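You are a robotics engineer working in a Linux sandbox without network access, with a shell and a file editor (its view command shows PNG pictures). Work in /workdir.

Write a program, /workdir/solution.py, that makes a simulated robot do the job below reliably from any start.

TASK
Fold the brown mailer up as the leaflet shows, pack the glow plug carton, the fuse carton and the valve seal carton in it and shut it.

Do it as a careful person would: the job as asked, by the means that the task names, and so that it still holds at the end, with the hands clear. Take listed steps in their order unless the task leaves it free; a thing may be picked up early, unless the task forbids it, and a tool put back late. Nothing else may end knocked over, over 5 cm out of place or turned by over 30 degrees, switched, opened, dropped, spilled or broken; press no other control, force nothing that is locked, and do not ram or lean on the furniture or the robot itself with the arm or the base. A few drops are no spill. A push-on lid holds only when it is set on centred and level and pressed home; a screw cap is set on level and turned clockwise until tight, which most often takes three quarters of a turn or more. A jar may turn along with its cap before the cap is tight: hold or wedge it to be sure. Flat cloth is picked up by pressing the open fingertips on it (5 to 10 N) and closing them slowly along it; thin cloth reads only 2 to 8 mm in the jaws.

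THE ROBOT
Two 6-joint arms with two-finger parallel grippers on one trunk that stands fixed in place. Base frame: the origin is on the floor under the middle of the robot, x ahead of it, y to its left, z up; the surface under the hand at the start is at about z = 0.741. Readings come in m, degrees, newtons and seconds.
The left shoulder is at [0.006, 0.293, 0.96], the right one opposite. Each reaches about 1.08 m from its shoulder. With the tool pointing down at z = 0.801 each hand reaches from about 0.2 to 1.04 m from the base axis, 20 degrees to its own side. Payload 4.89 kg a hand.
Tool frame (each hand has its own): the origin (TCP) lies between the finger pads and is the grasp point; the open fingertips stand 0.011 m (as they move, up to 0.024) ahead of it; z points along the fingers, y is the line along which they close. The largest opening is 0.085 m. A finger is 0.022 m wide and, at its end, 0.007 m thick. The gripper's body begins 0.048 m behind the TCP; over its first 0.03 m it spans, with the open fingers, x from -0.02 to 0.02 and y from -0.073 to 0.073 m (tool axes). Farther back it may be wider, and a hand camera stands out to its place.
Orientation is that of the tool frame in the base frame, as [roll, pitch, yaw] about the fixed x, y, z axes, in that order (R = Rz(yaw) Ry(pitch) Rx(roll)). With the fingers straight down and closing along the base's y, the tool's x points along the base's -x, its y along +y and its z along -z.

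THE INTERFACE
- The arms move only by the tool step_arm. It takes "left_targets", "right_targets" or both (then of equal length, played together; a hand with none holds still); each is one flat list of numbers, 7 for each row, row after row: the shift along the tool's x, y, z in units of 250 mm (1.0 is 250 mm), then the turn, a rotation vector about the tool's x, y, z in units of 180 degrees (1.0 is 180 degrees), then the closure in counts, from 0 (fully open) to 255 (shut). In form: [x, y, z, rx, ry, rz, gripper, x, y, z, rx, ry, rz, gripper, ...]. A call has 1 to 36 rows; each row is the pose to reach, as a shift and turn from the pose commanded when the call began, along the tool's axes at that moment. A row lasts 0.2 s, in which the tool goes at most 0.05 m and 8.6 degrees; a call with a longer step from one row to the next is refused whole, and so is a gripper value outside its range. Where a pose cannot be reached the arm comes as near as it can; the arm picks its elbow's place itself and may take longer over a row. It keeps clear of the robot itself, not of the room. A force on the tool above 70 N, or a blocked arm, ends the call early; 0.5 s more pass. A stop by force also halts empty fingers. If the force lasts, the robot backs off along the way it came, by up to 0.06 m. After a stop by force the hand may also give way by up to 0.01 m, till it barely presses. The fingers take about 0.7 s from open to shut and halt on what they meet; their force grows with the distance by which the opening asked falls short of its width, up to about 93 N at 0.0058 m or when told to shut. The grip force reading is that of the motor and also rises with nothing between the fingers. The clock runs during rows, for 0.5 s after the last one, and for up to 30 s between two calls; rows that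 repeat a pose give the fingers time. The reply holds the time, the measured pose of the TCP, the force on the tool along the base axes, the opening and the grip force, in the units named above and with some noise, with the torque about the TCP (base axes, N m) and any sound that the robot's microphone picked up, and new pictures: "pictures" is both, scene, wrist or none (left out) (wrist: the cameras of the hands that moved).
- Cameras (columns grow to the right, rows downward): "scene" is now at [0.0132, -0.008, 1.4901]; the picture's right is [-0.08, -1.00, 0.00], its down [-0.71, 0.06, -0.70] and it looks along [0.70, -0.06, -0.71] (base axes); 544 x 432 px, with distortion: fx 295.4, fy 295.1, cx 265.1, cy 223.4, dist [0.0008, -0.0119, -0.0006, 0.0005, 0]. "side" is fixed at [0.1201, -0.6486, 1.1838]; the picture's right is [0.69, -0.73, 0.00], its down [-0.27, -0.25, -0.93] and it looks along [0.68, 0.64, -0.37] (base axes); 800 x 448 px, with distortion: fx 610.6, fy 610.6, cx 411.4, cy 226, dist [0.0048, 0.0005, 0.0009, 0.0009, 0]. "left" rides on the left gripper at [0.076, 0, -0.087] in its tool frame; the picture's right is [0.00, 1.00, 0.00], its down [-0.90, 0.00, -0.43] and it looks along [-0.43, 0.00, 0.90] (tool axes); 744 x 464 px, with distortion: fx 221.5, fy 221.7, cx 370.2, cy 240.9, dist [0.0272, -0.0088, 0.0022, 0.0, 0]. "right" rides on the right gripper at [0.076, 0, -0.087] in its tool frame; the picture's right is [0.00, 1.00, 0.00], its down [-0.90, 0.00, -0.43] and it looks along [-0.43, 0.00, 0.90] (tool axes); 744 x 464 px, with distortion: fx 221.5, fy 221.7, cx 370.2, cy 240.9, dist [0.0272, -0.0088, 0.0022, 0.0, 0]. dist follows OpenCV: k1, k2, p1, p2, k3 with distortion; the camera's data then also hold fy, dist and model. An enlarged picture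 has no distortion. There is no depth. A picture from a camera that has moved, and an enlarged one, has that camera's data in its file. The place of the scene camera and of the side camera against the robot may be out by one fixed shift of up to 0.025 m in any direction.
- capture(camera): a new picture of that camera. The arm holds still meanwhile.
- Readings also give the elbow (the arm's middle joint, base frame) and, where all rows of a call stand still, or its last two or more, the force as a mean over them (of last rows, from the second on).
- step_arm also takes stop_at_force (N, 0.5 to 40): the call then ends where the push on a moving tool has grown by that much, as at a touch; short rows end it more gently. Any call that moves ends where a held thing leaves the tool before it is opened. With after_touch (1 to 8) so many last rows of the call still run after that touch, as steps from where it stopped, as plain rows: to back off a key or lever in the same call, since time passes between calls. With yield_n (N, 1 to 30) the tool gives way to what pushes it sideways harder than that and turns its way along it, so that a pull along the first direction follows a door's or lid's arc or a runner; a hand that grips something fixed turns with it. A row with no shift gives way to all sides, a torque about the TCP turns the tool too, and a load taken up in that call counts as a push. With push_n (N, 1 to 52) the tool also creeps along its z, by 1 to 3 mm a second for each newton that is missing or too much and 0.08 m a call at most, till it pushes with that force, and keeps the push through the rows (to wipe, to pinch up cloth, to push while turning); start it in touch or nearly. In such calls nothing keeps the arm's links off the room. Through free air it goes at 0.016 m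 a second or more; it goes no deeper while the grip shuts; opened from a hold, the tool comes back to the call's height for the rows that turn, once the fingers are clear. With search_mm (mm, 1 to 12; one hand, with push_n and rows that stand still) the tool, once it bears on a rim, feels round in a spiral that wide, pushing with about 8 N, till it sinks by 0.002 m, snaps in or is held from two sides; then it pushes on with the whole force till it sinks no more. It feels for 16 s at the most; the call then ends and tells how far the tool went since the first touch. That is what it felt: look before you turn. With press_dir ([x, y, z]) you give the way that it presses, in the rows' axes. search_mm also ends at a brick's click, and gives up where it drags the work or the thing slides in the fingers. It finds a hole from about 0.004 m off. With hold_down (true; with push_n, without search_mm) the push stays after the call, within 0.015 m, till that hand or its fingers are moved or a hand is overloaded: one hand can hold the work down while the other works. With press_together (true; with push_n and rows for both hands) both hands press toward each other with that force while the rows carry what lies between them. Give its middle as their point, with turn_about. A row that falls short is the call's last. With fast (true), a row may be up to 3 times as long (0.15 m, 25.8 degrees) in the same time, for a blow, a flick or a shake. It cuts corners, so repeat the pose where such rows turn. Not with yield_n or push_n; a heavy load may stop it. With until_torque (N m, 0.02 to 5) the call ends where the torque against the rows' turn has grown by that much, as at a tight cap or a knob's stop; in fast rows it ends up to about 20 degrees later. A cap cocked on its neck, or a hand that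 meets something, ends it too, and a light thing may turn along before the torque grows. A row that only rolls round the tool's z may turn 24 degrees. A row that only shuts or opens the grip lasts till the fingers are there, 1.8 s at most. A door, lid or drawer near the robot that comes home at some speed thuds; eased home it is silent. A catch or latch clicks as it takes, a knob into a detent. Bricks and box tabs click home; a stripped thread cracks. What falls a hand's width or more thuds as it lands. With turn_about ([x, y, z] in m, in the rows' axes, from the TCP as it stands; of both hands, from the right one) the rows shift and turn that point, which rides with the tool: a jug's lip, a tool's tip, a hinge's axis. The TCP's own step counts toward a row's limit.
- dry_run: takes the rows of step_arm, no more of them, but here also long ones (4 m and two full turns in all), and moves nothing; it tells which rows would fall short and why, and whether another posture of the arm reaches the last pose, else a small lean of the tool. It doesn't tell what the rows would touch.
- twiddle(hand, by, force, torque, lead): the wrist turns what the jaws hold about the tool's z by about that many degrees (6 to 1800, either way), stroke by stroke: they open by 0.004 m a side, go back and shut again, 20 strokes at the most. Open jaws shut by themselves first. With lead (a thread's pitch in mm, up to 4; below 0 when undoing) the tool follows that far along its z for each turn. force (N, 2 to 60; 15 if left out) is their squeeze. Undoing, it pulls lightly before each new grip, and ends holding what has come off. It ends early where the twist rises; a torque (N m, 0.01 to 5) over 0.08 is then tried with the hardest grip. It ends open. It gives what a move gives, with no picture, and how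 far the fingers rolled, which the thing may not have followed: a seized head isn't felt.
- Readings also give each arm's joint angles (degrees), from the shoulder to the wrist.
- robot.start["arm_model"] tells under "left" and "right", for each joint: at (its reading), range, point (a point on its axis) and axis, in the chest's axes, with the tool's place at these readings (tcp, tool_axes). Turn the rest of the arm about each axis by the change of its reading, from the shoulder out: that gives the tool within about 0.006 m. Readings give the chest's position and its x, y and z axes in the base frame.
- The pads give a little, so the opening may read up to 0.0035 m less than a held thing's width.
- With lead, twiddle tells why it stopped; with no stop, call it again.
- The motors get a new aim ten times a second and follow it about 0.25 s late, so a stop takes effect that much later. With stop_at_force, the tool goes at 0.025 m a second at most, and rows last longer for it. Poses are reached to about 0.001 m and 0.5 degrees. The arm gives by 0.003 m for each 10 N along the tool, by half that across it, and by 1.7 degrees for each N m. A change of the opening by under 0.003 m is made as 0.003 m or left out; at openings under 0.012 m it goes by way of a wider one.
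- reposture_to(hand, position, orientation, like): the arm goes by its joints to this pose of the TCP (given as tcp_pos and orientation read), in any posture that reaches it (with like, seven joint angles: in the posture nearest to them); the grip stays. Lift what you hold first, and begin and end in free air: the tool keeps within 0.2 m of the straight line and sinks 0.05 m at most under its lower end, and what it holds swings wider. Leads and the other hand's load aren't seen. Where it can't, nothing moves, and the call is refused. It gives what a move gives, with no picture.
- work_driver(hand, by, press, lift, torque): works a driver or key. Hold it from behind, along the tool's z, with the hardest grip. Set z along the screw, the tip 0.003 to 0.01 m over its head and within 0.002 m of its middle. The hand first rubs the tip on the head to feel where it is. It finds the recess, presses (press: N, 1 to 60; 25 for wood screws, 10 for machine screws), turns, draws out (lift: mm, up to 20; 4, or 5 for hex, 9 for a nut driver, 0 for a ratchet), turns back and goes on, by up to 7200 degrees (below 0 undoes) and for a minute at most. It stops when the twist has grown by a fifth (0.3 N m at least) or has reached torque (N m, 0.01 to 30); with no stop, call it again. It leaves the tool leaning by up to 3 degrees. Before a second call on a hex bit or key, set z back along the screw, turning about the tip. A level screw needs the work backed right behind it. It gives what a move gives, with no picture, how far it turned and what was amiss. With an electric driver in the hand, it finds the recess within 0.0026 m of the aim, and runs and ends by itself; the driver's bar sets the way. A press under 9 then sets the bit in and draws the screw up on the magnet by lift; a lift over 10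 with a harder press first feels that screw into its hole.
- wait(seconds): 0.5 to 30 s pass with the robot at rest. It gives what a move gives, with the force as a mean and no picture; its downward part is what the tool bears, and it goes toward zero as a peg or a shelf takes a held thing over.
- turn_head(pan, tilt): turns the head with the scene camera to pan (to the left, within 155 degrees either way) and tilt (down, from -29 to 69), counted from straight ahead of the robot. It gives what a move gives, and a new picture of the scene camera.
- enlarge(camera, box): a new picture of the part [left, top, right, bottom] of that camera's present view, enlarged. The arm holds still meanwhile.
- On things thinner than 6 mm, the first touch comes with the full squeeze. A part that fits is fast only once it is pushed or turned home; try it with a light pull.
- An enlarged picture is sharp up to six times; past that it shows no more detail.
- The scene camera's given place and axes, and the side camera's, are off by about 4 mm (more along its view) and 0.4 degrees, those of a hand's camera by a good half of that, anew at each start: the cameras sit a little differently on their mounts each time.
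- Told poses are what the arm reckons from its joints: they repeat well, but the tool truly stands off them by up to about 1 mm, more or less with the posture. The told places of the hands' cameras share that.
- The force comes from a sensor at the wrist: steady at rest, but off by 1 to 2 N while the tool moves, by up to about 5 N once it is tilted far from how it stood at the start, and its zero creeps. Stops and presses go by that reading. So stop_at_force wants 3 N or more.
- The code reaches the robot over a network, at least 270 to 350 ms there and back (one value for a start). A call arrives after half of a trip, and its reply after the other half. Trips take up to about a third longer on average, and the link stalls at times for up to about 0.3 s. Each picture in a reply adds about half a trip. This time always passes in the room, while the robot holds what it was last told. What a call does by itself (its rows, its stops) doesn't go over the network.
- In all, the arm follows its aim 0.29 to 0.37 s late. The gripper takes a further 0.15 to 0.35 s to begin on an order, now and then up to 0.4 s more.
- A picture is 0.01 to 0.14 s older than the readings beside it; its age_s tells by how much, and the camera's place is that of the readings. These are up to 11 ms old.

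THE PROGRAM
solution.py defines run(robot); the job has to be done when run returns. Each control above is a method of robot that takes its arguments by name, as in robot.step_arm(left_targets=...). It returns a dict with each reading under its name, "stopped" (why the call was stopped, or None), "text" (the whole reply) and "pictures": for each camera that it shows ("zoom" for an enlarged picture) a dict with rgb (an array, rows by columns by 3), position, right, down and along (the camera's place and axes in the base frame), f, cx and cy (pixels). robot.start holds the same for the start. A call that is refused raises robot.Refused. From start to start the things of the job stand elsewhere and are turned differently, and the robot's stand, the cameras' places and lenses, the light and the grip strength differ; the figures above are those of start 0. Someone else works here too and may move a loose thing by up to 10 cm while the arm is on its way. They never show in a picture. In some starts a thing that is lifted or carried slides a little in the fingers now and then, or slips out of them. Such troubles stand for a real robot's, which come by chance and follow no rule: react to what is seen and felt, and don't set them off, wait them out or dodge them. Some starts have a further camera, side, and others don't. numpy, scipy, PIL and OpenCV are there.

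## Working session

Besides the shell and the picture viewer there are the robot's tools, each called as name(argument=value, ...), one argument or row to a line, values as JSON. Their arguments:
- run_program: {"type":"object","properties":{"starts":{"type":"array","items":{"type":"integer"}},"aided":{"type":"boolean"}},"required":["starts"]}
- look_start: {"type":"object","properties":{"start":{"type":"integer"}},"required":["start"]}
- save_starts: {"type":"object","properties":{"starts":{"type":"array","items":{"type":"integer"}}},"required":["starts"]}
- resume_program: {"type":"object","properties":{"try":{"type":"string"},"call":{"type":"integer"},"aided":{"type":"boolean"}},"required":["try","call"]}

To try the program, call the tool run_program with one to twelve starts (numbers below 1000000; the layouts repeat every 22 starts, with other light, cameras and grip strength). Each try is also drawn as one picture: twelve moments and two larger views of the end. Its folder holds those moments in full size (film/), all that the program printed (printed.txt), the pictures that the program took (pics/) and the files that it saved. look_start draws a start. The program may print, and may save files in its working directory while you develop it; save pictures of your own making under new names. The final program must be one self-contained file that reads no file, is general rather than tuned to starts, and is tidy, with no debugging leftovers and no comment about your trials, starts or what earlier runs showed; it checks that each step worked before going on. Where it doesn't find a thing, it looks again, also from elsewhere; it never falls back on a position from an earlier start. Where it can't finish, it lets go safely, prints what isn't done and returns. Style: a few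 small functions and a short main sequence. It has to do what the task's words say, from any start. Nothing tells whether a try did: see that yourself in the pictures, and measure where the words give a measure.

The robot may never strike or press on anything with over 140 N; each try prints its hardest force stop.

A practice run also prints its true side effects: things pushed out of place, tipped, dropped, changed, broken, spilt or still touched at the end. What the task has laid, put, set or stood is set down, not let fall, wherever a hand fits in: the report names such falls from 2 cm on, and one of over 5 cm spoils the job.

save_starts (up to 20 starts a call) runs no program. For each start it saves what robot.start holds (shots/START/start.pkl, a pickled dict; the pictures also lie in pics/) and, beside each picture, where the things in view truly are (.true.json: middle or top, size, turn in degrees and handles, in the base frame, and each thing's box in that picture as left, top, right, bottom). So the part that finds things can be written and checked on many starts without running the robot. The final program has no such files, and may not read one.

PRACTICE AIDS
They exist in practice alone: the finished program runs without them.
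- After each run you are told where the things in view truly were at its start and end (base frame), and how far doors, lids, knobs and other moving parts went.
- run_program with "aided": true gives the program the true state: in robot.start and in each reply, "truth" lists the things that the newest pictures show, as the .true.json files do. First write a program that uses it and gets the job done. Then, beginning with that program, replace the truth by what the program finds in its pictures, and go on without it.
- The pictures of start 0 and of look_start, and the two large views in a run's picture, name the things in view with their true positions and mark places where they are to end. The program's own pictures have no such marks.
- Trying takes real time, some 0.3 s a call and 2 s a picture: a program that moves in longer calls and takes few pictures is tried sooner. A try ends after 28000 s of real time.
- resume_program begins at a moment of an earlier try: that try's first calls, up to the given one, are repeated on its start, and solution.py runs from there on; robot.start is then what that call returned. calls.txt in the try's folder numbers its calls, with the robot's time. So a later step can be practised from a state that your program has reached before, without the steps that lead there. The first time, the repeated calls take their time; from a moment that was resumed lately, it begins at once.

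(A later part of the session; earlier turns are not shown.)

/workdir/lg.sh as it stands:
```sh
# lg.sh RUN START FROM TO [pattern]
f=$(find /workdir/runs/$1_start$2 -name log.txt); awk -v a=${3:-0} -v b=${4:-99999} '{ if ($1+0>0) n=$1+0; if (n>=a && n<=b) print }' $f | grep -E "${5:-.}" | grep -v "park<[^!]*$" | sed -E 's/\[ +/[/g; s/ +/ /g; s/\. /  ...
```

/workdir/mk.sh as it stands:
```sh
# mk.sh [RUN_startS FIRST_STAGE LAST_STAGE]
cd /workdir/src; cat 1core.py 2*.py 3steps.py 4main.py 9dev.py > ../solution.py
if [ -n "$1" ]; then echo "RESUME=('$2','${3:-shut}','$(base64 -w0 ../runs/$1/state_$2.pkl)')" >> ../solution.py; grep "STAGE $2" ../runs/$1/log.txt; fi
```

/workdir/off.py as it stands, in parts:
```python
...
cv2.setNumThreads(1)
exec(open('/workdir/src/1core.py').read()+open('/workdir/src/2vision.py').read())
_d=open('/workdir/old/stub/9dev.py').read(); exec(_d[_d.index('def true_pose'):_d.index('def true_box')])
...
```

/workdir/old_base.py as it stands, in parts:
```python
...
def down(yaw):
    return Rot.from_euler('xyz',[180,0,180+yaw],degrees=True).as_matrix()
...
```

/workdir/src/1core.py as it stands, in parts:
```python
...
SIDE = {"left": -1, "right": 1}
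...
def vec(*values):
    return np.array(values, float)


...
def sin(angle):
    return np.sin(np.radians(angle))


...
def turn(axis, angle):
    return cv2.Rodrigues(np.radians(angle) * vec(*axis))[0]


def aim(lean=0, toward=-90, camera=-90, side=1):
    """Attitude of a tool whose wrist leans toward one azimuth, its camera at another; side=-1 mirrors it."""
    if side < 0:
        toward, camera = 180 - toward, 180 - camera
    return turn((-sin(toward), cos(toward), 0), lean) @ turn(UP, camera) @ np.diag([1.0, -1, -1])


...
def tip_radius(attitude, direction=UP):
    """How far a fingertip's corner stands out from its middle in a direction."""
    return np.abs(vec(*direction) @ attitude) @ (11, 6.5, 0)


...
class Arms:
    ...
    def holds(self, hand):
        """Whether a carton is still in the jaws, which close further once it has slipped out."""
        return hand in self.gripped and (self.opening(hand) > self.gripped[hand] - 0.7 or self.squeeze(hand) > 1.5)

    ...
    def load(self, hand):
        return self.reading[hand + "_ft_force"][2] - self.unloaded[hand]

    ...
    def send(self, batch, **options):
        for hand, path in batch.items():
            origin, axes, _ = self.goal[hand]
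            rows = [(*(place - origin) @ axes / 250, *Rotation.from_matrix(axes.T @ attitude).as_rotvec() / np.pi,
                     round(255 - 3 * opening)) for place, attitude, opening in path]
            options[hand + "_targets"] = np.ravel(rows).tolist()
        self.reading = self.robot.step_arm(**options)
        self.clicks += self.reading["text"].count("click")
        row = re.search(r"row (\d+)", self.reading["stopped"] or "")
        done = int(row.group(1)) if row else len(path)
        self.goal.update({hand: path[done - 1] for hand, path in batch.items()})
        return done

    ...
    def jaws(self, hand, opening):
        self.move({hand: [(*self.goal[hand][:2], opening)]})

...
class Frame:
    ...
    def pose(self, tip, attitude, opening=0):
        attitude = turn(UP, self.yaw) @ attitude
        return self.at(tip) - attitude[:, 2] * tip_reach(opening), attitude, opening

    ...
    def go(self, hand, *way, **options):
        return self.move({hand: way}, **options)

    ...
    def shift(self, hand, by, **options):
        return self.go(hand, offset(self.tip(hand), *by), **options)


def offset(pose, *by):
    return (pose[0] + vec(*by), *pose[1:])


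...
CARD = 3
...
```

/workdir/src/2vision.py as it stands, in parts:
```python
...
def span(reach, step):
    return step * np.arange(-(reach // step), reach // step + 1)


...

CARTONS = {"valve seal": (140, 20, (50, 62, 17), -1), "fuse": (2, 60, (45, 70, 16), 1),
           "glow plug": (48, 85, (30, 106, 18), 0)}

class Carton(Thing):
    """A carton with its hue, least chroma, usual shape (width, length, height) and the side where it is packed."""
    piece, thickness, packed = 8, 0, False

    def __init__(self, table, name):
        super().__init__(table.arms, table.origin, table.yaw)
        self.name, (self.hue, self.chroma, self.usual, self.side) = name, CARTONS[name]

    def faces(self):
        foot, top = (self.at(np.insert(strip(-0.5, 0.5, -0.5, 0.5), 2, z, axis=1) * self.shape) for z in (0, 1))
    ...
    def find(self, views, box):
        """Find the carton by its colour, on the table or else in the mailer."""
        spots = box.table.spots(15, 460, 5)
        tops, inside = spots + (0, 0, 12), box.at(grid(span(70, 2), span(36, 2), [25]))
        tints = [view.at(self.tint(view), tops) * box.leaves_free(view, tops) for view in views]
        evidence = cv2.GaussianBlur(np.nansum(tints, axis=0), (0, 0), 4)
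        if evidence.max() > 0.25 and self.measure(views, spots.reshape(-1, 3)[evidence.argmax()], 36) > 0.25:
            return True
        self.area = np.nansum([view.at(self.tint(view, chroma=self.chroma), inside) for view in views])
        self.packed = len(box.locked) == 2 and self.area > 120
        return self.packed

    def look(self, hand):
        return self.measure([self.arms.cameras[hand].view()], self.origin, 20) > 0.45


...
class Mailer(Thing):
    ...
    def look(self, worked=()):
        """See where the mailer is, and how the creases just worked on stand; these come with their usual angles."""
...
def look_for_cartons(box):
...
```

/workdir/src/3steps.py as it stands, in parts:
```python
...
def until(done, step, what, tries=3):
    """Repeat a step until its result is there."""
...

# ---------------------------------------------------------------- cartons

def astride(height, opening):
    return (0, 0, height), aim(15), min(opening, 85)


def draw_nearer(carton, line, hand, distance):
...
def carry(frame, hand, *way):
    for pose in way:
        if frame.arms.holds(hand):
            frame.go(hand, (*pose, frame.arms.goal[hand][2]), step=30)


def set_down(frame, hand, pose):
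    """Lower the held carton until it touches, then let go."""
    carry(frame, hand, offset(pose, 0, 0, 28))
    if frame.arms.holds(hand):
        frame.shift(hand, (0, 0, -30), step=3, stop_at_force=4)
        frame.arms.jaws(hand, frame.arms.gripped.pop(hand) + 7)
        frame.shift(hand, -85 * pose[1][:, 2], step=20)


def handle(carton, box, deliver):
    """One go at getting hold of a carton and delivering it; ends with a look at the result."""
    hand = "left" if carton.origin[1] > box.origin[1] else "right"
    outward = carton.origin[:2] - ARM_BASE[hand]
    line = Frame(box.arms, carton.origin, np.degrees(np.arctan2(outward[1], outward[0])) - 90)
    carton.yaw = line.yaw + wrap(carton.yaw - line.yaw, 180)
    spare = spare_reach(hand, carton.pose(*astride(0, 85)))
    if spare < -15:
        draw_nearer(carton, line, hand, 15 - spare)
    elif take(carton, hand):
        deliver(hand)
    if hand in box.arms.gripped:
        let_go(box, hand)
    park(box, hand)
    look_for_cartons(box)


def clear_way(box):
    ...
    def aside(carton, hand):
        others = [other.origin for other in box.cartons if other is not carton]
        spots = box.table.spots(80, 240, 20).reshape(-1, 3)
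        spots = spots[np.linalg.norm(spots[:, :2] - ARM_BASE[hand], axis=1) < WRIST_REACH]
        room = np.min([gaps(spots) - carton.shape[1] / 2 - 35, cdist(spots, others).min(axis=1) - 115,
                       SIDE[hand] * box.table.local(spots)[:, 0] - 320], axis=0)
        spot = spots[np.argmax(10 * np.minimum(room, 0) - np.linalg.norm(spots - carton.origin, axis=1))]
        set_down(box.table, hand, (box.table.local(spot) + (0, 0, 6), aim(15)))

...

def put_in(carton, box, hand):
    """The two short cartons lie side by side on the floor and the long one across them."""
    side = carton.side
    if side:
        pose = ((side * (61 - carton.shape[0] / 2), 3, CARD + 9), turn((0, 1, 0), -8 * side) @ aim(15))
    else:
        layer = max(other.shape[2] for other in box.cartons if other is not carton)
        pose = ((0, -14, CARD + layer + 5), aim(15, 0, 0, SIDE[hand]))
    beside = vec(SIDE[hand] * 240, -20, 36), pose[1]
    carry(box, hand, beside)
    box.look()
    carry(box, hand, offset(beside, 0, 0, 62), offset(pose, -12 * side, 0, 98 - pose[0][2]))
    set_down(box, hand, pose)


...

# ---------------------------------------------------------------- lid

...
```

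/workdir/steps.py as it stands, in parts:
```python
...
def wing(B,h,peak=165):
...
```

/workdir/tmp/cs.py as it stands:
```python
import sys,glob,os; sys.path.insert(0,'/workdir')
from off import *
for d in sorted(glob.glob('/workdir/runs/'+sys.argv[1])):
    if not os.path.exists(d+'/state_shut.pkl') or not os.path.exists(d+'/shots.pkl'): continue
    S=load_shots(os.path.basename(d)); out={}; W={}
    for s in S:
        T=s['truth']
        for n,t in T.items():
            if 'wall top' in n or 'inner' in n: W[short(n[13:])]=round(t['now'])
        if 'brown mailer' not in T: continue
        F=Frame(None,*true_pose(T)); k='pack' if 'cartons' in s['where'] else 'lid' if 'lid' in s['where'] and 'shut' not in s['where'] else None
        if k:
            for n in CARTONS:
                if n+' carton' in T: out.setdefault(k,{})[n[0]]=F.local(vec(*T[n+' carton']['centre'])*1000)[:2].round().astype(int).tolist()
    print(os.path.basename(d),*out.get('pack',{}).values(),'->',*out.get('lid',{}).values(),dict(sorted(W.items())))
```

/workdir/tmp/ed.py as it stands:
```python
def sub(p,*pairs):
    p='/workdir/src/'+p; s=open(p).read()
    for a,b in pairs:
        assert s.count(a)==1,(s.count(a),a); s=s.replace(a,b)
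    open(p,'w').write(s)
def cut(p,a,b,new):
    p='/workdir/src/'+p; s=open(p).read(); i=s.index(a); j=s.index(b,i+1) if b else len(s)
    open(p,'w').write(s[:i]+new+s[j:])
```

```bash
cd /workdir && python3 - <<'EOF'
import sys; sys.path.insert(0,'tmp')
from ed import *
sub('1core.py',('round(255 - 3 * opening))','max(0, round(255 - 3 * opening)))'))
cut('2vision.py','CARTONS = {','class Carton','''CARTONS = {"glow plug": (48, 85, (30, 106, 18)), "fuse": (2, 60, (70, 45, 16)), "valve seal": (140, 20, (50, 62, 17))}


''')
sub('2vision.py',('"""A carton with its hue, least chroma, usual shape (width, length, height) and the side where it is packed."""','"""A carton with its hue, least chroma and usual shape; it is gripped across the first of its three sizes."""'),
('(self.hue, self.chroma, self.usual, self.side)','(self.hue, self.chroma, self.usual)'),('span(36, 2), [25]','span(48, 2), [20]'))
sub('3steps.py',('carton.shape[1] / 2 - 35','carton.shape.max() / 2 - 35'))
cut('3steps.py','def set_down(','def handle(','''def set_down(frame, hand, pose, short=0):
    """Lower the held carton, at first so far short of its place, until it touches; then let go."""
    carry(frame, hand, offset(pose, 0, -short, 28))
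    if not frame.arms.holds(hand):
        return False
    held = (*pose, frame.arms.goal[hand][2])
    frame.go(hand, offset(held, 0, -short, 5), offset(held, 0, 0, 3), offset(held, 0, 0, -2), step=3, stop_at_force=4)
    frame.arms.jaws(hand, frame.arms.gripped.pop(hand) + 6)
    frame.shift(hand, -85 * pose[1][:, 2], step=20)
    return True


''')
cut('3steps.py','def put_in(','# ---------------------------------------------------------------- lid','''def put_in(box, hand, pose, short=0):
    """Bring the held carton low to the mailer's side, then over the wall and down."""
    beside = vec(SIDE[hand] * 240, -20, 36), pose[1]
    carry(box, hand, beside)
    box.look()
    carry(box, hand, offset(beside, 0, 0, 62), (vec(0.7 * pose[0][0], -14, 98), pose[1]))
    return set_down(box, hand, pose, short)


def nudge(box, hand, spot, way, distance):
    """Push a carton over the mailer's floor, at a spot on its side, with the shut fingertips."""
    attitude, way = aim(5), vec(*way, 0)
    start = vec(*spot, CARD + 6) - (tip_radius(attitude, way) + 5) * way, attitude
    box.go(hand, *[offset(start, 0, 0, 90)] * 4, offset(start, 0, 0, 35))
    box.go(hand, start, offset(start, *(distance + 5) * way), step=4, stop_at_force=5)
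    box.shift(hand, -3 * way)
    box.shift(hand, (0, -10, 85), step=20)


def pack_glow_plug(box, hand):
    """It lies along the back wall."""
    width = box.cartons[0].shape[0]
    if put_in(box, hand, ((0, 0, CARD + 5), aim(15, 0, 0, SIDE[hand]))):
        nudge(box, hand, (0, -width / 2), (0, 1), 54 - width / 2)


def pack_fuse(box, hand):
    """It lies lengthwise at the front right, just clear of the lid's wing."""
    length = box.cartons[1].shape[0]
    if put_in(box, hand, ((48 - length / 2, -8, CARD + 5), aim(15))):
        nudge(box, hand, (48 - length, -8), (1, 0), CLEAR_OF_WINGS - 48)


def pack_valve_seal(box, hand):
    """It lies crosswise at the front left, a finger away from the fuse carton; the hand tilts away from the wall."""
    plug, fuse, seal = (carton.shape for carton in box.cartons)
    left = CLEAR_OF_WINGS - fuse[0] - 11 - seal[0]
    tilt = max(0, -54 - left)
    spot = left + seal[0] / 2, 53 - plug[0] - seal[1] / 2, CARD + 5 + seal[0] / 2 * sin(tilt)
    put_in(box, hand, (spot, turn((0, 1, 0), tilt) @ aim(15)), short=6)


def pack(box):
    look_for_cartons(box)
    for carton, deliver in zip(box.cartons, (pack_glow_plug, pack_fuse, pack_valve_seal)):
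        until(lambda: carton.packed, lambda: handle(carton, box, lambda hand: deliver(box, hand)),
              f"the {carton.name} carton is not packed", tries=7)


''')
sub('3steps.py',('''# ---------------------------------------------------------------- cartons

''','''# ---------------------------------------------------------------- cartons

CLEAR_OF_WINGS = 68


'''))
EOF
cat > tmp/e4.py <<'EOF'
plain_pack=pack
def pack(box):
    box.cartons=[Carton(box.table,n) for n in CARTONS]; plain_pack(box)
EOF
sh mk.sh 076_start182 pack shut; cat tmp/e4.py >> solution.py; python3 - <<'EOF'
import json,glob,numpy as np
for s in range(22):
    for f in glob.glob(f'/workdir/shots/{s}/**/*scene*.true.json',recursive=True)[:1]:
        T=json.load(open(f)); T={t['name'][:1]:np.array(t['size'])*1000 for t in (T if isinstance(T,list) else T['things']) if 'carton' in t['name']}
        if len(T)==3: print(s,int(T['f'][0]),int(T['f'][0]+T['v'][1]),int(T['g'][1]+T['v'][0]),end=' | ')
EOF
```

```text
251 ==== STAGE pack
0 70 117 90 | 1 67 114 88 | 2 67 119 92 | 3 68 120 95 | 4 76 126 91 | 5 70 117 88 | 6 70 119 93 | 7 71 121 92 | 8 75 126 92 | 9 65 114 93 | 10 71 124 97 | 11 68 122 97 | 12 67 113 89 | 13 68 121 97 | 14 66 116 93 | 15 71 123 94 | 16 75 128 97 | 17 75 123 92 | 18 74 122 91 | 19 69 115 89 | 20 70 119 89 | 21 71 120 88 | 
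```

resume_program(
  try="076_start182",
  call=251,
  aided=true,
)

```text
start 182: the program ran to its end; ended at 987 s after 215 calls; force stops 0; side effects: glow plug carton was let fall 2 cm into its place; picture: runs/077_start182/film.png
truly, at the start (base frame, m): brown mailer middle [0.735, 0.075, 0.734], turned -86.0 degrees; glow plug carton middle [0.943, 0.32, 0.741], turned -5.0 degrees; brown mailer inside top [0.739, 0.076, 0.735], turned -86.0 degrees; fuse carton middle [0.864, -0.173, 0.741], turned 132.0 degrees; valve seal carton middle [0.694, -0.278, 0.741], turned 106.0 degrees; brown mailer left front ear middle [0.637, 0.189, 0.734], turned to -0.0 degrees (shut 90.0, open 0.0); brown mailer left outer wall middle [0.726, 0.208, 0.734], turned to -0.0 degrees (shut 90.0, open 0.0); brown mailer left wall top middle [0.723, 0.246, 0.734], turned to 0.0 degrees (shut 90.0, open 0.0); brown mailer front wall middle [0.644, 0.069, 0.734], turned to 0.0 degrees (shut 90.0, open 0.0); brown mailer left inner wall middle [0.721, 0.283, 0.734], turned to 0.0 degrees (shut 90.0, open 0.0); brown mailer right front ear middle [0.653, -0.05, 0.734], turned to -0.0 degrees (shut 90.0, open 0.0); brown mailer left back ear middle [0.816, 0.201, 0.734], turned to 0.0 degrees (shut 90.0, open 0.0); brown mailer right inner wall middle [0.749, -0.132, 0.734], turned to 0.0 degrees (shut 90.0, open 0.0); brown mailer right wall top middle [0.746, -0.095, 0.734], turned to 0.0 degrees (shut 90.0, open 0.0); brown mailer back wall middle [0.826, 0.082, 0.734], turned to -0.0 degrees (shut 90.0, open 0.0); brown mailer right outer wall middle [0.744, -0.057, 0.734], turned to -0.0 degrees (shut 90.0, open 0.0)
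truly, at the end (base frame, m): brown mailer middle [0.681, 0.171, 0.734], turned -90.0 degrees; glow plug carton middle [0.672, 0.164, 0.744], turned -85.0 degrees; brown mailer inside top [0.685, 0.171, 0.735], turned -90.0 degrees; fuse carton middle [0.673, 0.153, 0.76], turned 90.0 degrees; valve seal carton middle [0.665, 0.232, 0.755], turned 180.0 degrees; brown mailer left wall top middle [0.681, 0.266, 0.803], turned to 92.6 degrees (shut 90.0, open 0.0); brown mailer right wall top middle [0.681, 0.076, 0.803], turned to 91.8 degrees (shut 90.0, open 0.0); brown mailer left front ear middle [0.65, 0.266, 0.767], turned to 89.5 degrees (shut 90.0, open 0.0); brown mailer left outer wall middle [0.681, 0.27, 0.769], turned to 89.6 degrees (shut 90.0, open 0.0); brown mailer right front ear middle [0.649, 0.076, 0.767], turned to 89.5 degrees (shut 90.0, open 0.0); brown mailer right outer wall middle [0.681, 0.073, 0.769], turned to 89.6 degrees (shut 90.0, open 0.0); brown mailer left lid wing middle [0.683, 0.259, 0.775], turned to 89.1 degrees (shut 90.0, open 0.0); brown mailer left inner wall middle [0.681, 0.263, 0.769], turned to 86.8 degrees (shut 90.0, open 0.0); brown mailer right inner wall middle [0.681, 0.08, 0.769], turned to 87.6 degrees (shut 90.0, open 0.0); brown mailer right lid wing middle [0.682, 0.088, 0.775], turned to 98.0 degrees (shut 90.0, open 0.0); brown mailer left back ear middle [0.712, 0.266, 0.766], turned to 89.5 degrees (shut 90.0, open 0.0)
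truly, parts that move: brown mailer left front ear turns from 90 (shut) to 0 (open) degrees: -0 at the start, -0 to 151.3 on the way, 89.5 at the end; brown mailer left outer wall turns from 90 (shut) to 0 (open) degrees: -0 at the start, -0 to 90.3 on the way, 89.6 at the end; brown mailer left wall top turns from 90 (shut) to 0 (open) degrees: 0 at the start, 0 to 94.8 on the way, 92.6 at the end; brown mailer front wall turns from 90 (shut) to 0 (open) degrees: 0 at the start, -3.5 to 132.5 on the way, 89.3 at the end; brown mailer left inner wall turns from 90 (shut) to 0 (open) degrees: 0 at the start, 0 to 108 on the way, 86.8 at the end; brown mailer right front ear turns from 90 (shut) to 0 (open) degrees: -0 at the start, -0 to 151.6 on the way, 89.5 at the end; brown mailer left back ear turns from 90 (shut) to 0 (open) degrees: 0 at the start, -21.3 to 151.2 on the way, 89.5 at the end; brown mailer right inner wall turns from 90 (shut) to 0 (open) degrees: 0 at the start, 0 to 108.5 on the way, 87.6 at the end
shut 466 [1.7 1.1 0.7] tf=84
```

```bash
cd /workdir && sh lg.sh 077 182 0 999 "set_down|nudge|carton |LOOK" 150 | head -60; python3 tmp/cs.py '077*'
```

```text
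255 LOOK look_for_cartons<pack q0.53 moved [-0.2 1 ] 0.1 err [-0.2 0.9 -0.4]
 carton glow plug [-261 266] -6 [31.4 108.6 18.5] q0.41 err [-0.7 0.6 -0.1 -0.6 -3.4 1.5]
 carton fuse [353 127] -90 [69.1 45.7 15.8] q0.64 err [-0.5 0.1 89.8 24.1 -24.3 -0.2]
 carton valve seal [335 9] -75 [48.5 61.8 16.6] q0.56 err [-1.3 0.8 -0.2 -0.5 0.8 0.6]
 carton glow plug [-261 267] -6 [31.4 109.6 18.2] q0.84 err [-0.3 -0.4 0 -0.6 -2.4 1.2]
281 LOOK put_in<pack_glow_plug q0.43 moved [-0.1 -0.7] 0.1 err [-0.4 0.2 -0.4]
284 610s carry<set_down | l [1.3 -0.1 37.1] F[-1 0 0] w31.2 g5
285 612s set_down<put_in | l [1.3 0.4 29.7] F[-2 1 1] w31.2 g5 !! STOP stopped in row 5 (left hand): the force on the tool changed by ASKED; the comma
286 614s set_down<put_in | l [1.2 0.5 30.4] F[-2 0 0] w37.2 g0
287 616s set_down<put_in | l [-21.9 -0.8 112.5] F[0 1 0] w37.2 g0
288 620s nudge<pack_glow_plug | l [-0.7 -32.4 43.7] F[-1 -1 1]
289 622s nudge<pack_glow_plug | l [-0.8 -31.6 33.2] F[-1 -1 1] !! STOP stopped in row 5 (left hand): the force on the tool changed by ASKED; the comma
290 623s nudge<pack_glow_plug | l [-0.1 -35.3 33.7] F[-1 0 1]
291 625s nudge<pack_glow_plug | l [-0.1 -45.8 118.7] F[0 0 0]
296 LOOK look_for_cartons<handle q0.55 moved [-3.4 5 ] -4.9 err [0.1 1.1 -0 ]
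 carton glow plug area in box 1444
 carton fuse [345 153] -86 [70.1 45.7 15.8] q0.64 err [0.2 -0.3 89.3 25.1 -24.3 -0.2]
 carton valve seal [337 33] -70 [48.6 61.8 16.8] q0.56 err [-1.4 0.7 -0.6 -0.4 0.8 0.8]
 carton fuse [345 152] 95 [69.6 44.7 15.9] q0.70 err [0.4 0.2 90 24.6 -25.3 -0.1]
332 LOOK put_in<pack_fuse q0.51 moved [1 -0.2] -0.0 err [1.1 0.9 -0.6]
335 715s carry<set_down | r [13.1 -7.8 36 ] F[0 -1 0] w69.6 g2
336 718s set_down<put_in | r [13 -7.8 24.3] F[0 0 1] w69.6 g3 !! STOP stopped in row 7 (right hand): the force on the tool changed by ASKED; the comma
337 719s set_down<put_in | r [13.1 -8.3 26.4] F[1 -1 0] w76.4 g0
338 721s set_down<put_in | r [12.7 -30.6 108.6] F[0 0 -1] w76.4 g0
339 724s nudge<pack_fuse | r [-33.1 -8.4 44.5] F[0 -1 0]
340 726s nudge<pack_fuse | r [-33.3 -8.2 20 ] F[0 0 0] !! STOP stopped in row 9 (right hand): the force on the tool changed by ASKED; the commanded po
341 728s nudge<pack_fuse | r [-36.2 -8.1 20.1] F[1 -1 0]
342 730s nudge<pack_fuse | r [-36.1 -18.3 104.6] F[0 0 -1]
347 LOOK look_for_cartons<handle q0.55 moved [-1.4 0 ] -0.1 err [0.7 1.1 -0.1]
 carton fuse area in box 1610
 carton valve seal [337 34] -70 [48.7 61.7 16.6] q0.55 err [-1.3 0.6 -0.1 -0.3 0.7 0.6]
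 carton valve seal [338 35] -70 [48.9 60.5 16.7] q0.66 err [0.3 -0.1 -0.7 -0.1 -0.5 0.7]
373 LOOK put_in<pack_valve_seal q0.52 moved [1 -0.2] -0.0 err [1.7 0.8 -0.7]
376 799s carry<set_down | r [-35.9 -12 41.3] F[2 0 6] w49.2 g5
377 800s set_down<put_in | r [-36.1 -12 41.5] F[1 -1 2] w49.2 g5 !! STOP stopped in row 3 (right hand): the force on the tool changed by ASKED; the co
378 802s set_down<put_in | r [-36 -13.2 42 ] F[1 0 1] w54.8 g0
379 804s set_down<put_in | r [-25.2 -35.1 123.2] F[0 0 -1] w54.8 g0
384 LOOK look_for_cartons<handle q0.55 moved [-0.7 0.2] 0.1 err [0 1 -0]
 carton valve seal area in box 196
392 LOOK fold_lid_flaps<persist q0.46 moved [-0.7 -0.3] -0.4 err [0.1 0.4 -0.4]
403 LOOK fold_tuck_flap<fold_lid_flaps q0.46 moved [0.3 -0.3] -0.0 err [0.4 0.1 -0.5] tf=59/56
413 LOOK fold_wing<fold_lid_flaps q0.44 moved [-0.1 -0.1] 0.2 err [0.3 -0 -0.2] llw=97/nan
420 LOOK fold_lid_flaps<persist q0.51 moved [0.2 0.1] 0.1 err [0.5 0.1 -0.1]
426 LOOK fold_lid_flaps<persist q0.48 moved [1.1 0.2] -0.0 err [-0.4 0.2 -0.2]
436 LOOK fold_wing<fold_lid_flaps q0.48 moved [0.7 -0.2] -0.2 err [0.2 0 -0.4] rlw=97/nan
443 LOOK fold_lid_flaps<persist q0.50 moved [0 -0.5] 0.1 err [0.2 0.5 -0.2]
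451 LOOK shut<persist q0.48 moved [-0.3 -0.3] 0.1 err [-0.1 0.2 -0.6]
461 LOOK shut_lid<shut q0.46 moved [-1 1] -0.0 err [-1.1 0.2 -0.1] l=91/91 tf=83/88 llw=97/89
466 LOOK shut<persist q0.52 moved [1 -0.1] -0.2 err [-0.1 0.1 -0.3] llw=97/89
077_start182 [6, -9] [18, -8] [-64, -17] -> [6, -9] [18, -8] [-64, -17] {'liw': 87, 'lwt': 93, 'riw': 88, 'rwt': 92}
```

```bash
cd /workdir && ls && wc -l src/* && cat src/1core.py
```

```text
base.py
chk.py
ex.sh
geo.py
last.sh
lg.sh
main.py
mk.sh
model.py
off.py
old
old_base.py
pics
raw.sh
runs
shotlib.py
shots
solution.py
src
start0
steps.py
tmp
tools.py
vis.py
z.sh
  265 src/1core.py
  413 src/2vision.py
  681 src/3steps.py
   66 src/4main.py
  106 src/9dev.py
 1531 total
"""Fold the brown mailer, pack the three cartons in it and shut it.

Lengths are in millimetres, angles in degrees and forces in newtons. A thing's own axes are
u (to the right), v (away from the robot, toward the mailer's lid) and z (up from the table).
"""
import contextlib
import copy
import re

import cv2
import numpy as np
from scipy.ndimage import maximum_filter1d
from scipy.spatial.distance import cdist
from scipy.spatial.transform import Rotation

HANDS = ("left", "right")
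SIDE = {"left": -1, "right": 1}
OTHER = {"left": "right", "right": "left"}
UP = (0, 0, 1)
ARM_BASE = {"left": (60, 420), "right": (60, -420)}
WRIST_REACH = 880
TABLE_HEIGHT = 741


class Unfinished(Exception):
    """A part of the job could not be done."""


# ---------------------------------------------------------------- geometry

def vec(*values):
    return np.array(values, float)


def unit(vectors):
    return vectors / (np.linalg.norm(vectors, axis=-1, keepdims=True) + 1e-9)


def sin(angle):
    return np.sin(np.radians(angle))


def cos(angle):
    return np.cos(np.radians(angle))


def wrap(angle, period=360):
    return (angle + period / 2) % period - period / 2


def turn(axis, angle):
    return cv2.Rodrigues(np.radians(angle) * vec(*axis))[0]


def aim(lean=0, toward=-90, camera=-90, side=1):
    """Attitude of a tool whose wrist leans toward one azimuth, its camera at another; side=-1 mirrors it."""
    if side < 0:
        toward, camera = 180 - toward, 180 - camera
    return turn((-sin(toward), cos(toward), 0), lean) @ turn(UP, camera) @ np.diag([1.0, -1, -1])


def tip_reach(opening):
    """How far the fingertips stand ahead of the TCP."""
    return np.sqrt(56.7 ** 2 - (opening / 2 - 6.4) ** 2) - 32.3


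def tip_radius(attitude, direction=UP):
    """How far a fingertip's corner stands out from its middle in a direction."""
    return np.abs(vec(*direction) @ attitude) @ (11, 6.5, 0)


def wrist(pose, behind=242):
    return pose[0] - behind * pose[1][:, 2]


def spare_reach(hand, pose):
    return WRIST_REACH - np.linalg.norm(wrist(pose)[:2] - ARM_BASE[hand])


def subdivide(pose, way, step):
    """Poses along a way, each within one row of the one before."""
    path = []
    for goal in way:
        shift, spin = goal[0] - pose[0], Rotation.from_matrix(pose[1].T @ goal[1]).as_rotvec(degrees=True)
        count = int(np.ceil(max(1, np.linalg.norm(shift) / step, np.linalg.norm(spin) / 8.01)))
        for k in np.arange(1, count + 1) / count:
            path.append((pose[0] + k * shift, pose[1] @ turn(spin, k), pose[2] + k * (goal[2] - pose[2])))
        pose = goal
    return path


# ---------------------------------------------------------------- arms

class Arms:
    """Moves the hands through poses (TCP, attitude, opening) given in the base frame."""

    def __init__(self, robot):
        self.robot, self.reading, self.clicks = robot, robot.start, 0
        self.goal = {hand: (*self.measured(hand), np.clip(self.opening(hand), 0, 85)) for hand in HANDS}
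        self.unloaded, self.gripped = dict.fromkeys(HANDS, 0), {}
        self.cameras = {name: Camera(self, name) for name in ("scene", *HANDS)}

    def measured(self, hand):
        attitude = Rotation.from_euler("xyz", self.reading[hand + "_orientation"], degrees=True)
        return 1000 * vec(*self.reading[hand + "_tcp_pos"]), attitude.as_matrix()

    def opening(self, hand):
        return 1000 * self.reading[hand + "_gripper_width"]

    def squeeze(self, hand):
        return self.reading[hand + "_grasp_force"]

    def holds(self, hand):
        """Whether a carton is still in the jaws, which close further once it has slipped out."""
        return hand in self.gripped and (self.opening(hand) > self.gripped[hand] - 0.7 or self.squeeze(hand) > 1.5)

    def tare(self, hand):
        self.unloaded[hand] = self.reading[hand + "_ft_force"][2]

    def load(self, hand):
        return self.reading[hand + "_ft_force"][2] - self.unloaded[hand]

    def sync(self, hand):
        self.goal[hand] = (*self.measured(hand), self.goal[hand][2])

    def send(self, batch, **options):
        for hand, path in batch.items():
            origin, axes, _ = self.goal[hand]
            rows = [(*(place - origin) @ axes / 250, *Rotation.from_matrix(axes.T @ attitude).as_rotvec() / np.pi,
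                     max(0, round(255 - 3 * opening))) for place, attitude, opening in path]
            options[hand + "_targets"] = np.ravel(rows).tolist()
        self.reading = self.robot.step_arm(**options)
        self.clicks += self.reading["text"].count("click")
        row = re.search(r"row (\d+)", self.reading["stopped"] or "")
        done = int(row.group(1)) if row else len(path)
        self.goal.update({hand: path[done - 1] for hand, path in batch.items()})
        return done

    def move(self, ways, step=45, **options):
        """Play the hands' ways together; tells whether a touch (stop_at_force) ended them."""
        paths = {hand: subdivide(self.goal[hand], way, step) for hand, way in ways.items()}
        while any(paths.values()):
            paths = {hand: subdivide(self.goal[hand], path, 48) for hand, path in paths.items() if path}
            count = min(36, max(map(len, paths.values())))
            done = self.send({hand: (path + path[-1:] * count)[:count] for hand, path in paths.items()}, **options)
            paths = {hand: path[done:] for hand, path in paths.items()}
            stopped = self.reading["stopped"]
            for hand in HANDS:
                if stopped:
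                    paths[hand] = [self.goal[hand]] + paths.get(hand, [])
                if stopped or f"{hand} hand out of reach" in self.reading["text"]:
                    self.sync(hand)
            if stopped and "left the tool" not in stopped:
                if "stop_at_force" in options:
                    return True
                raise Unfinished("a hand met something in its way")
        return False

    def jaws(self, hand, opening):
        self.move({hand: [(*self.goal[hand][:2], opening)]})

    def bear(self, force, *hands):
        """Sink or rise until the hands press down with this force."""
        for _ in range(4):
            excess = {hand: self.load(hand) - force for hand in hands}
            ways = {hand: [(self.goal[hand][0] + (0, 0, np.clip(0.3 * extra, -4, 6)), *self.goal[hand][1:])]
                    for hand, extra in excess.items() if abs(extra) > 1 + 0.15 * force}
            self.move(ways, step=2)


class Frame:
    """A thing's place on the table. Its poses are (fingertips, attitude, opening) in its own axes."""

    def __init__(self, arms, origin, yaw, scale=1):
        self.arms, self.origin, self.yaw, self.scale = arms, vec(*origin), yaw, scale

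    def at(self, points):
        return self.origin + self.scale * np.asarray(points) @ turn(UP, -self.yaw)

    def local(self, points):
        return (points - self.origin) @ turn(UP, self.yaw) / self.scale

    def pose(self, tip, attitude, opening=0):
        attitude = turn(UP, self.yaw) @ attitude
        return self.at(tip) - attitude[:, 2] * tip_reach(opening), attitude, opening

    def tip(self, hand):
        place, attitude, opening = self.arms.goal[hand]
        return self.local(place + attitude[:, 2] * tip_reach(opening)), turn(UP, -self.yaw) @ attitude, opening

    def move(self, ways, **options):
        return self.arms.move({hand: [self.pose(*pose) for pose in way] for hand, way in ways.items()}, **options)

    def go(self, hand, *way, **options):
        return self.move({hand: way}, **options)

    def sweep(self, hand, path, start, end, rows, **options):
        """Follow the poses that a function gives from one value to another."""
        self.go(hand, *map(path, np.linspace(start, end, rows + 1)[1:]), **options)

    def shift(self, hand, by, **options):
        return self.go(hand, offset(self.tip(hand), *by), **options)


def offset(pose, *by):
    return (pose[0] + vec(*by), *pose[1:])


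# ---------------------------------------------------------------- the blank

def strip(u0, u1, v0, v1):
    return [(u0, v0), (u1, v0), (u1, v1), (u0, v1)]


def die_cut():
    """The panels as name: (parent, a point on the crease, the crease's axis, convex outline)."""
    panels = {
        "floor": (None, (0, 0), (0, 0), strip(-98.3, 98.3, -56.5, 56.5)),
        "front wall": ("floor", (0, -56.5), (-1, 0), strip(-95, 95, -125.2, -56.5)),
        "back wall": ("floor", (0, 56.5), (1, 0), strip(-95, 95, 56.5, 125.2)),
        "lid": ("back wall", (0, 125.2), (1, 0), strip(-88, 88, 125.2, 235.2)),
        "tuck flap": ("lid", (0, 235.2), (1, 0), [(-83, 235.2), (83, 235.2), (83, 280), (77, 291), (63, 297),
                                                  (-63, 297), (-77, 291), (-83, 280)]),
    }
    ear = vec((94.9, 60), (149, 60), (149, 108.5), (124, 123), (94.9, 124.5))
    wing = [(87.2, 127), (112, 136), (135, 152), (149, 172), (149, 206), (87.2, 226)]
    for hand, side in SIDE.items():
        for name, parent, outline in (("front ear", "front wall", ear * (1, -1)), ("back ear", "back wall", ear),
                                      ("outer wall", "floor", strip(98.3, 167.3, -58.5, 58.5)),
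                                      ("wall top", hand + " outer wall", strip(167.3, 174, -54, 54)),
                                      ("inner wall", hand + " wall top", strip(174, 242, -52, 52)),
                                      ("lid wing", "lid", wing)):
            panels[f"{hand} {name}"] = (parent, (side * outline[0][0], 0), (0, -side), vec(*outline) * (side, 1))
    return panels


PANELS = die_cut()
SIDE_PARTS = "front ear", "back ear", "outer wall", "wall top", "inner wall"
CARD = 3
CORNERS = {name: np.insert(vec(*outline), 2, CARD / 2, axis=1) for name, (*_, outline) in PANELS.items()}
OUTLINE = np.vstack([np.linspace(start, end, int(np.linalg.norm(end - start) / 15) + 2)
                     for corners in CORNERS.values() for start, end in zip(corners, np.roll(corners, 1, axis=0))])


def placed(name, folds):
    """Rotation and shift that take a panel from the flat blank to where these folds put it."""
    parent, point, axis, _ = PANELS[name]
    if parent is None:
        return np.eye(3), np.zeros(3)
    rotation, shift = placed(parent, folds)
    point, fold = vec(*point, CARD / 2), turn((*axis, 0), folds.get(name, 0))
    return rotation @ fold, shift + rotation @ (point - fold @ point)


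def on_panel(name, points, folds):
    rotation, shift = placed(name, folds)
    return np.asarray(points) @ rotation.T + shift


def behind(name, spot, folds, attitude, gap=0):
    """Pose of shut fingertips against a spot on a panel's outer face."""
    normal = placed(name, folds)[0][:, 2]
    return on_panel(name, (*spot, -gap - tip_radius(attitude, normal)), folds), attitude
```

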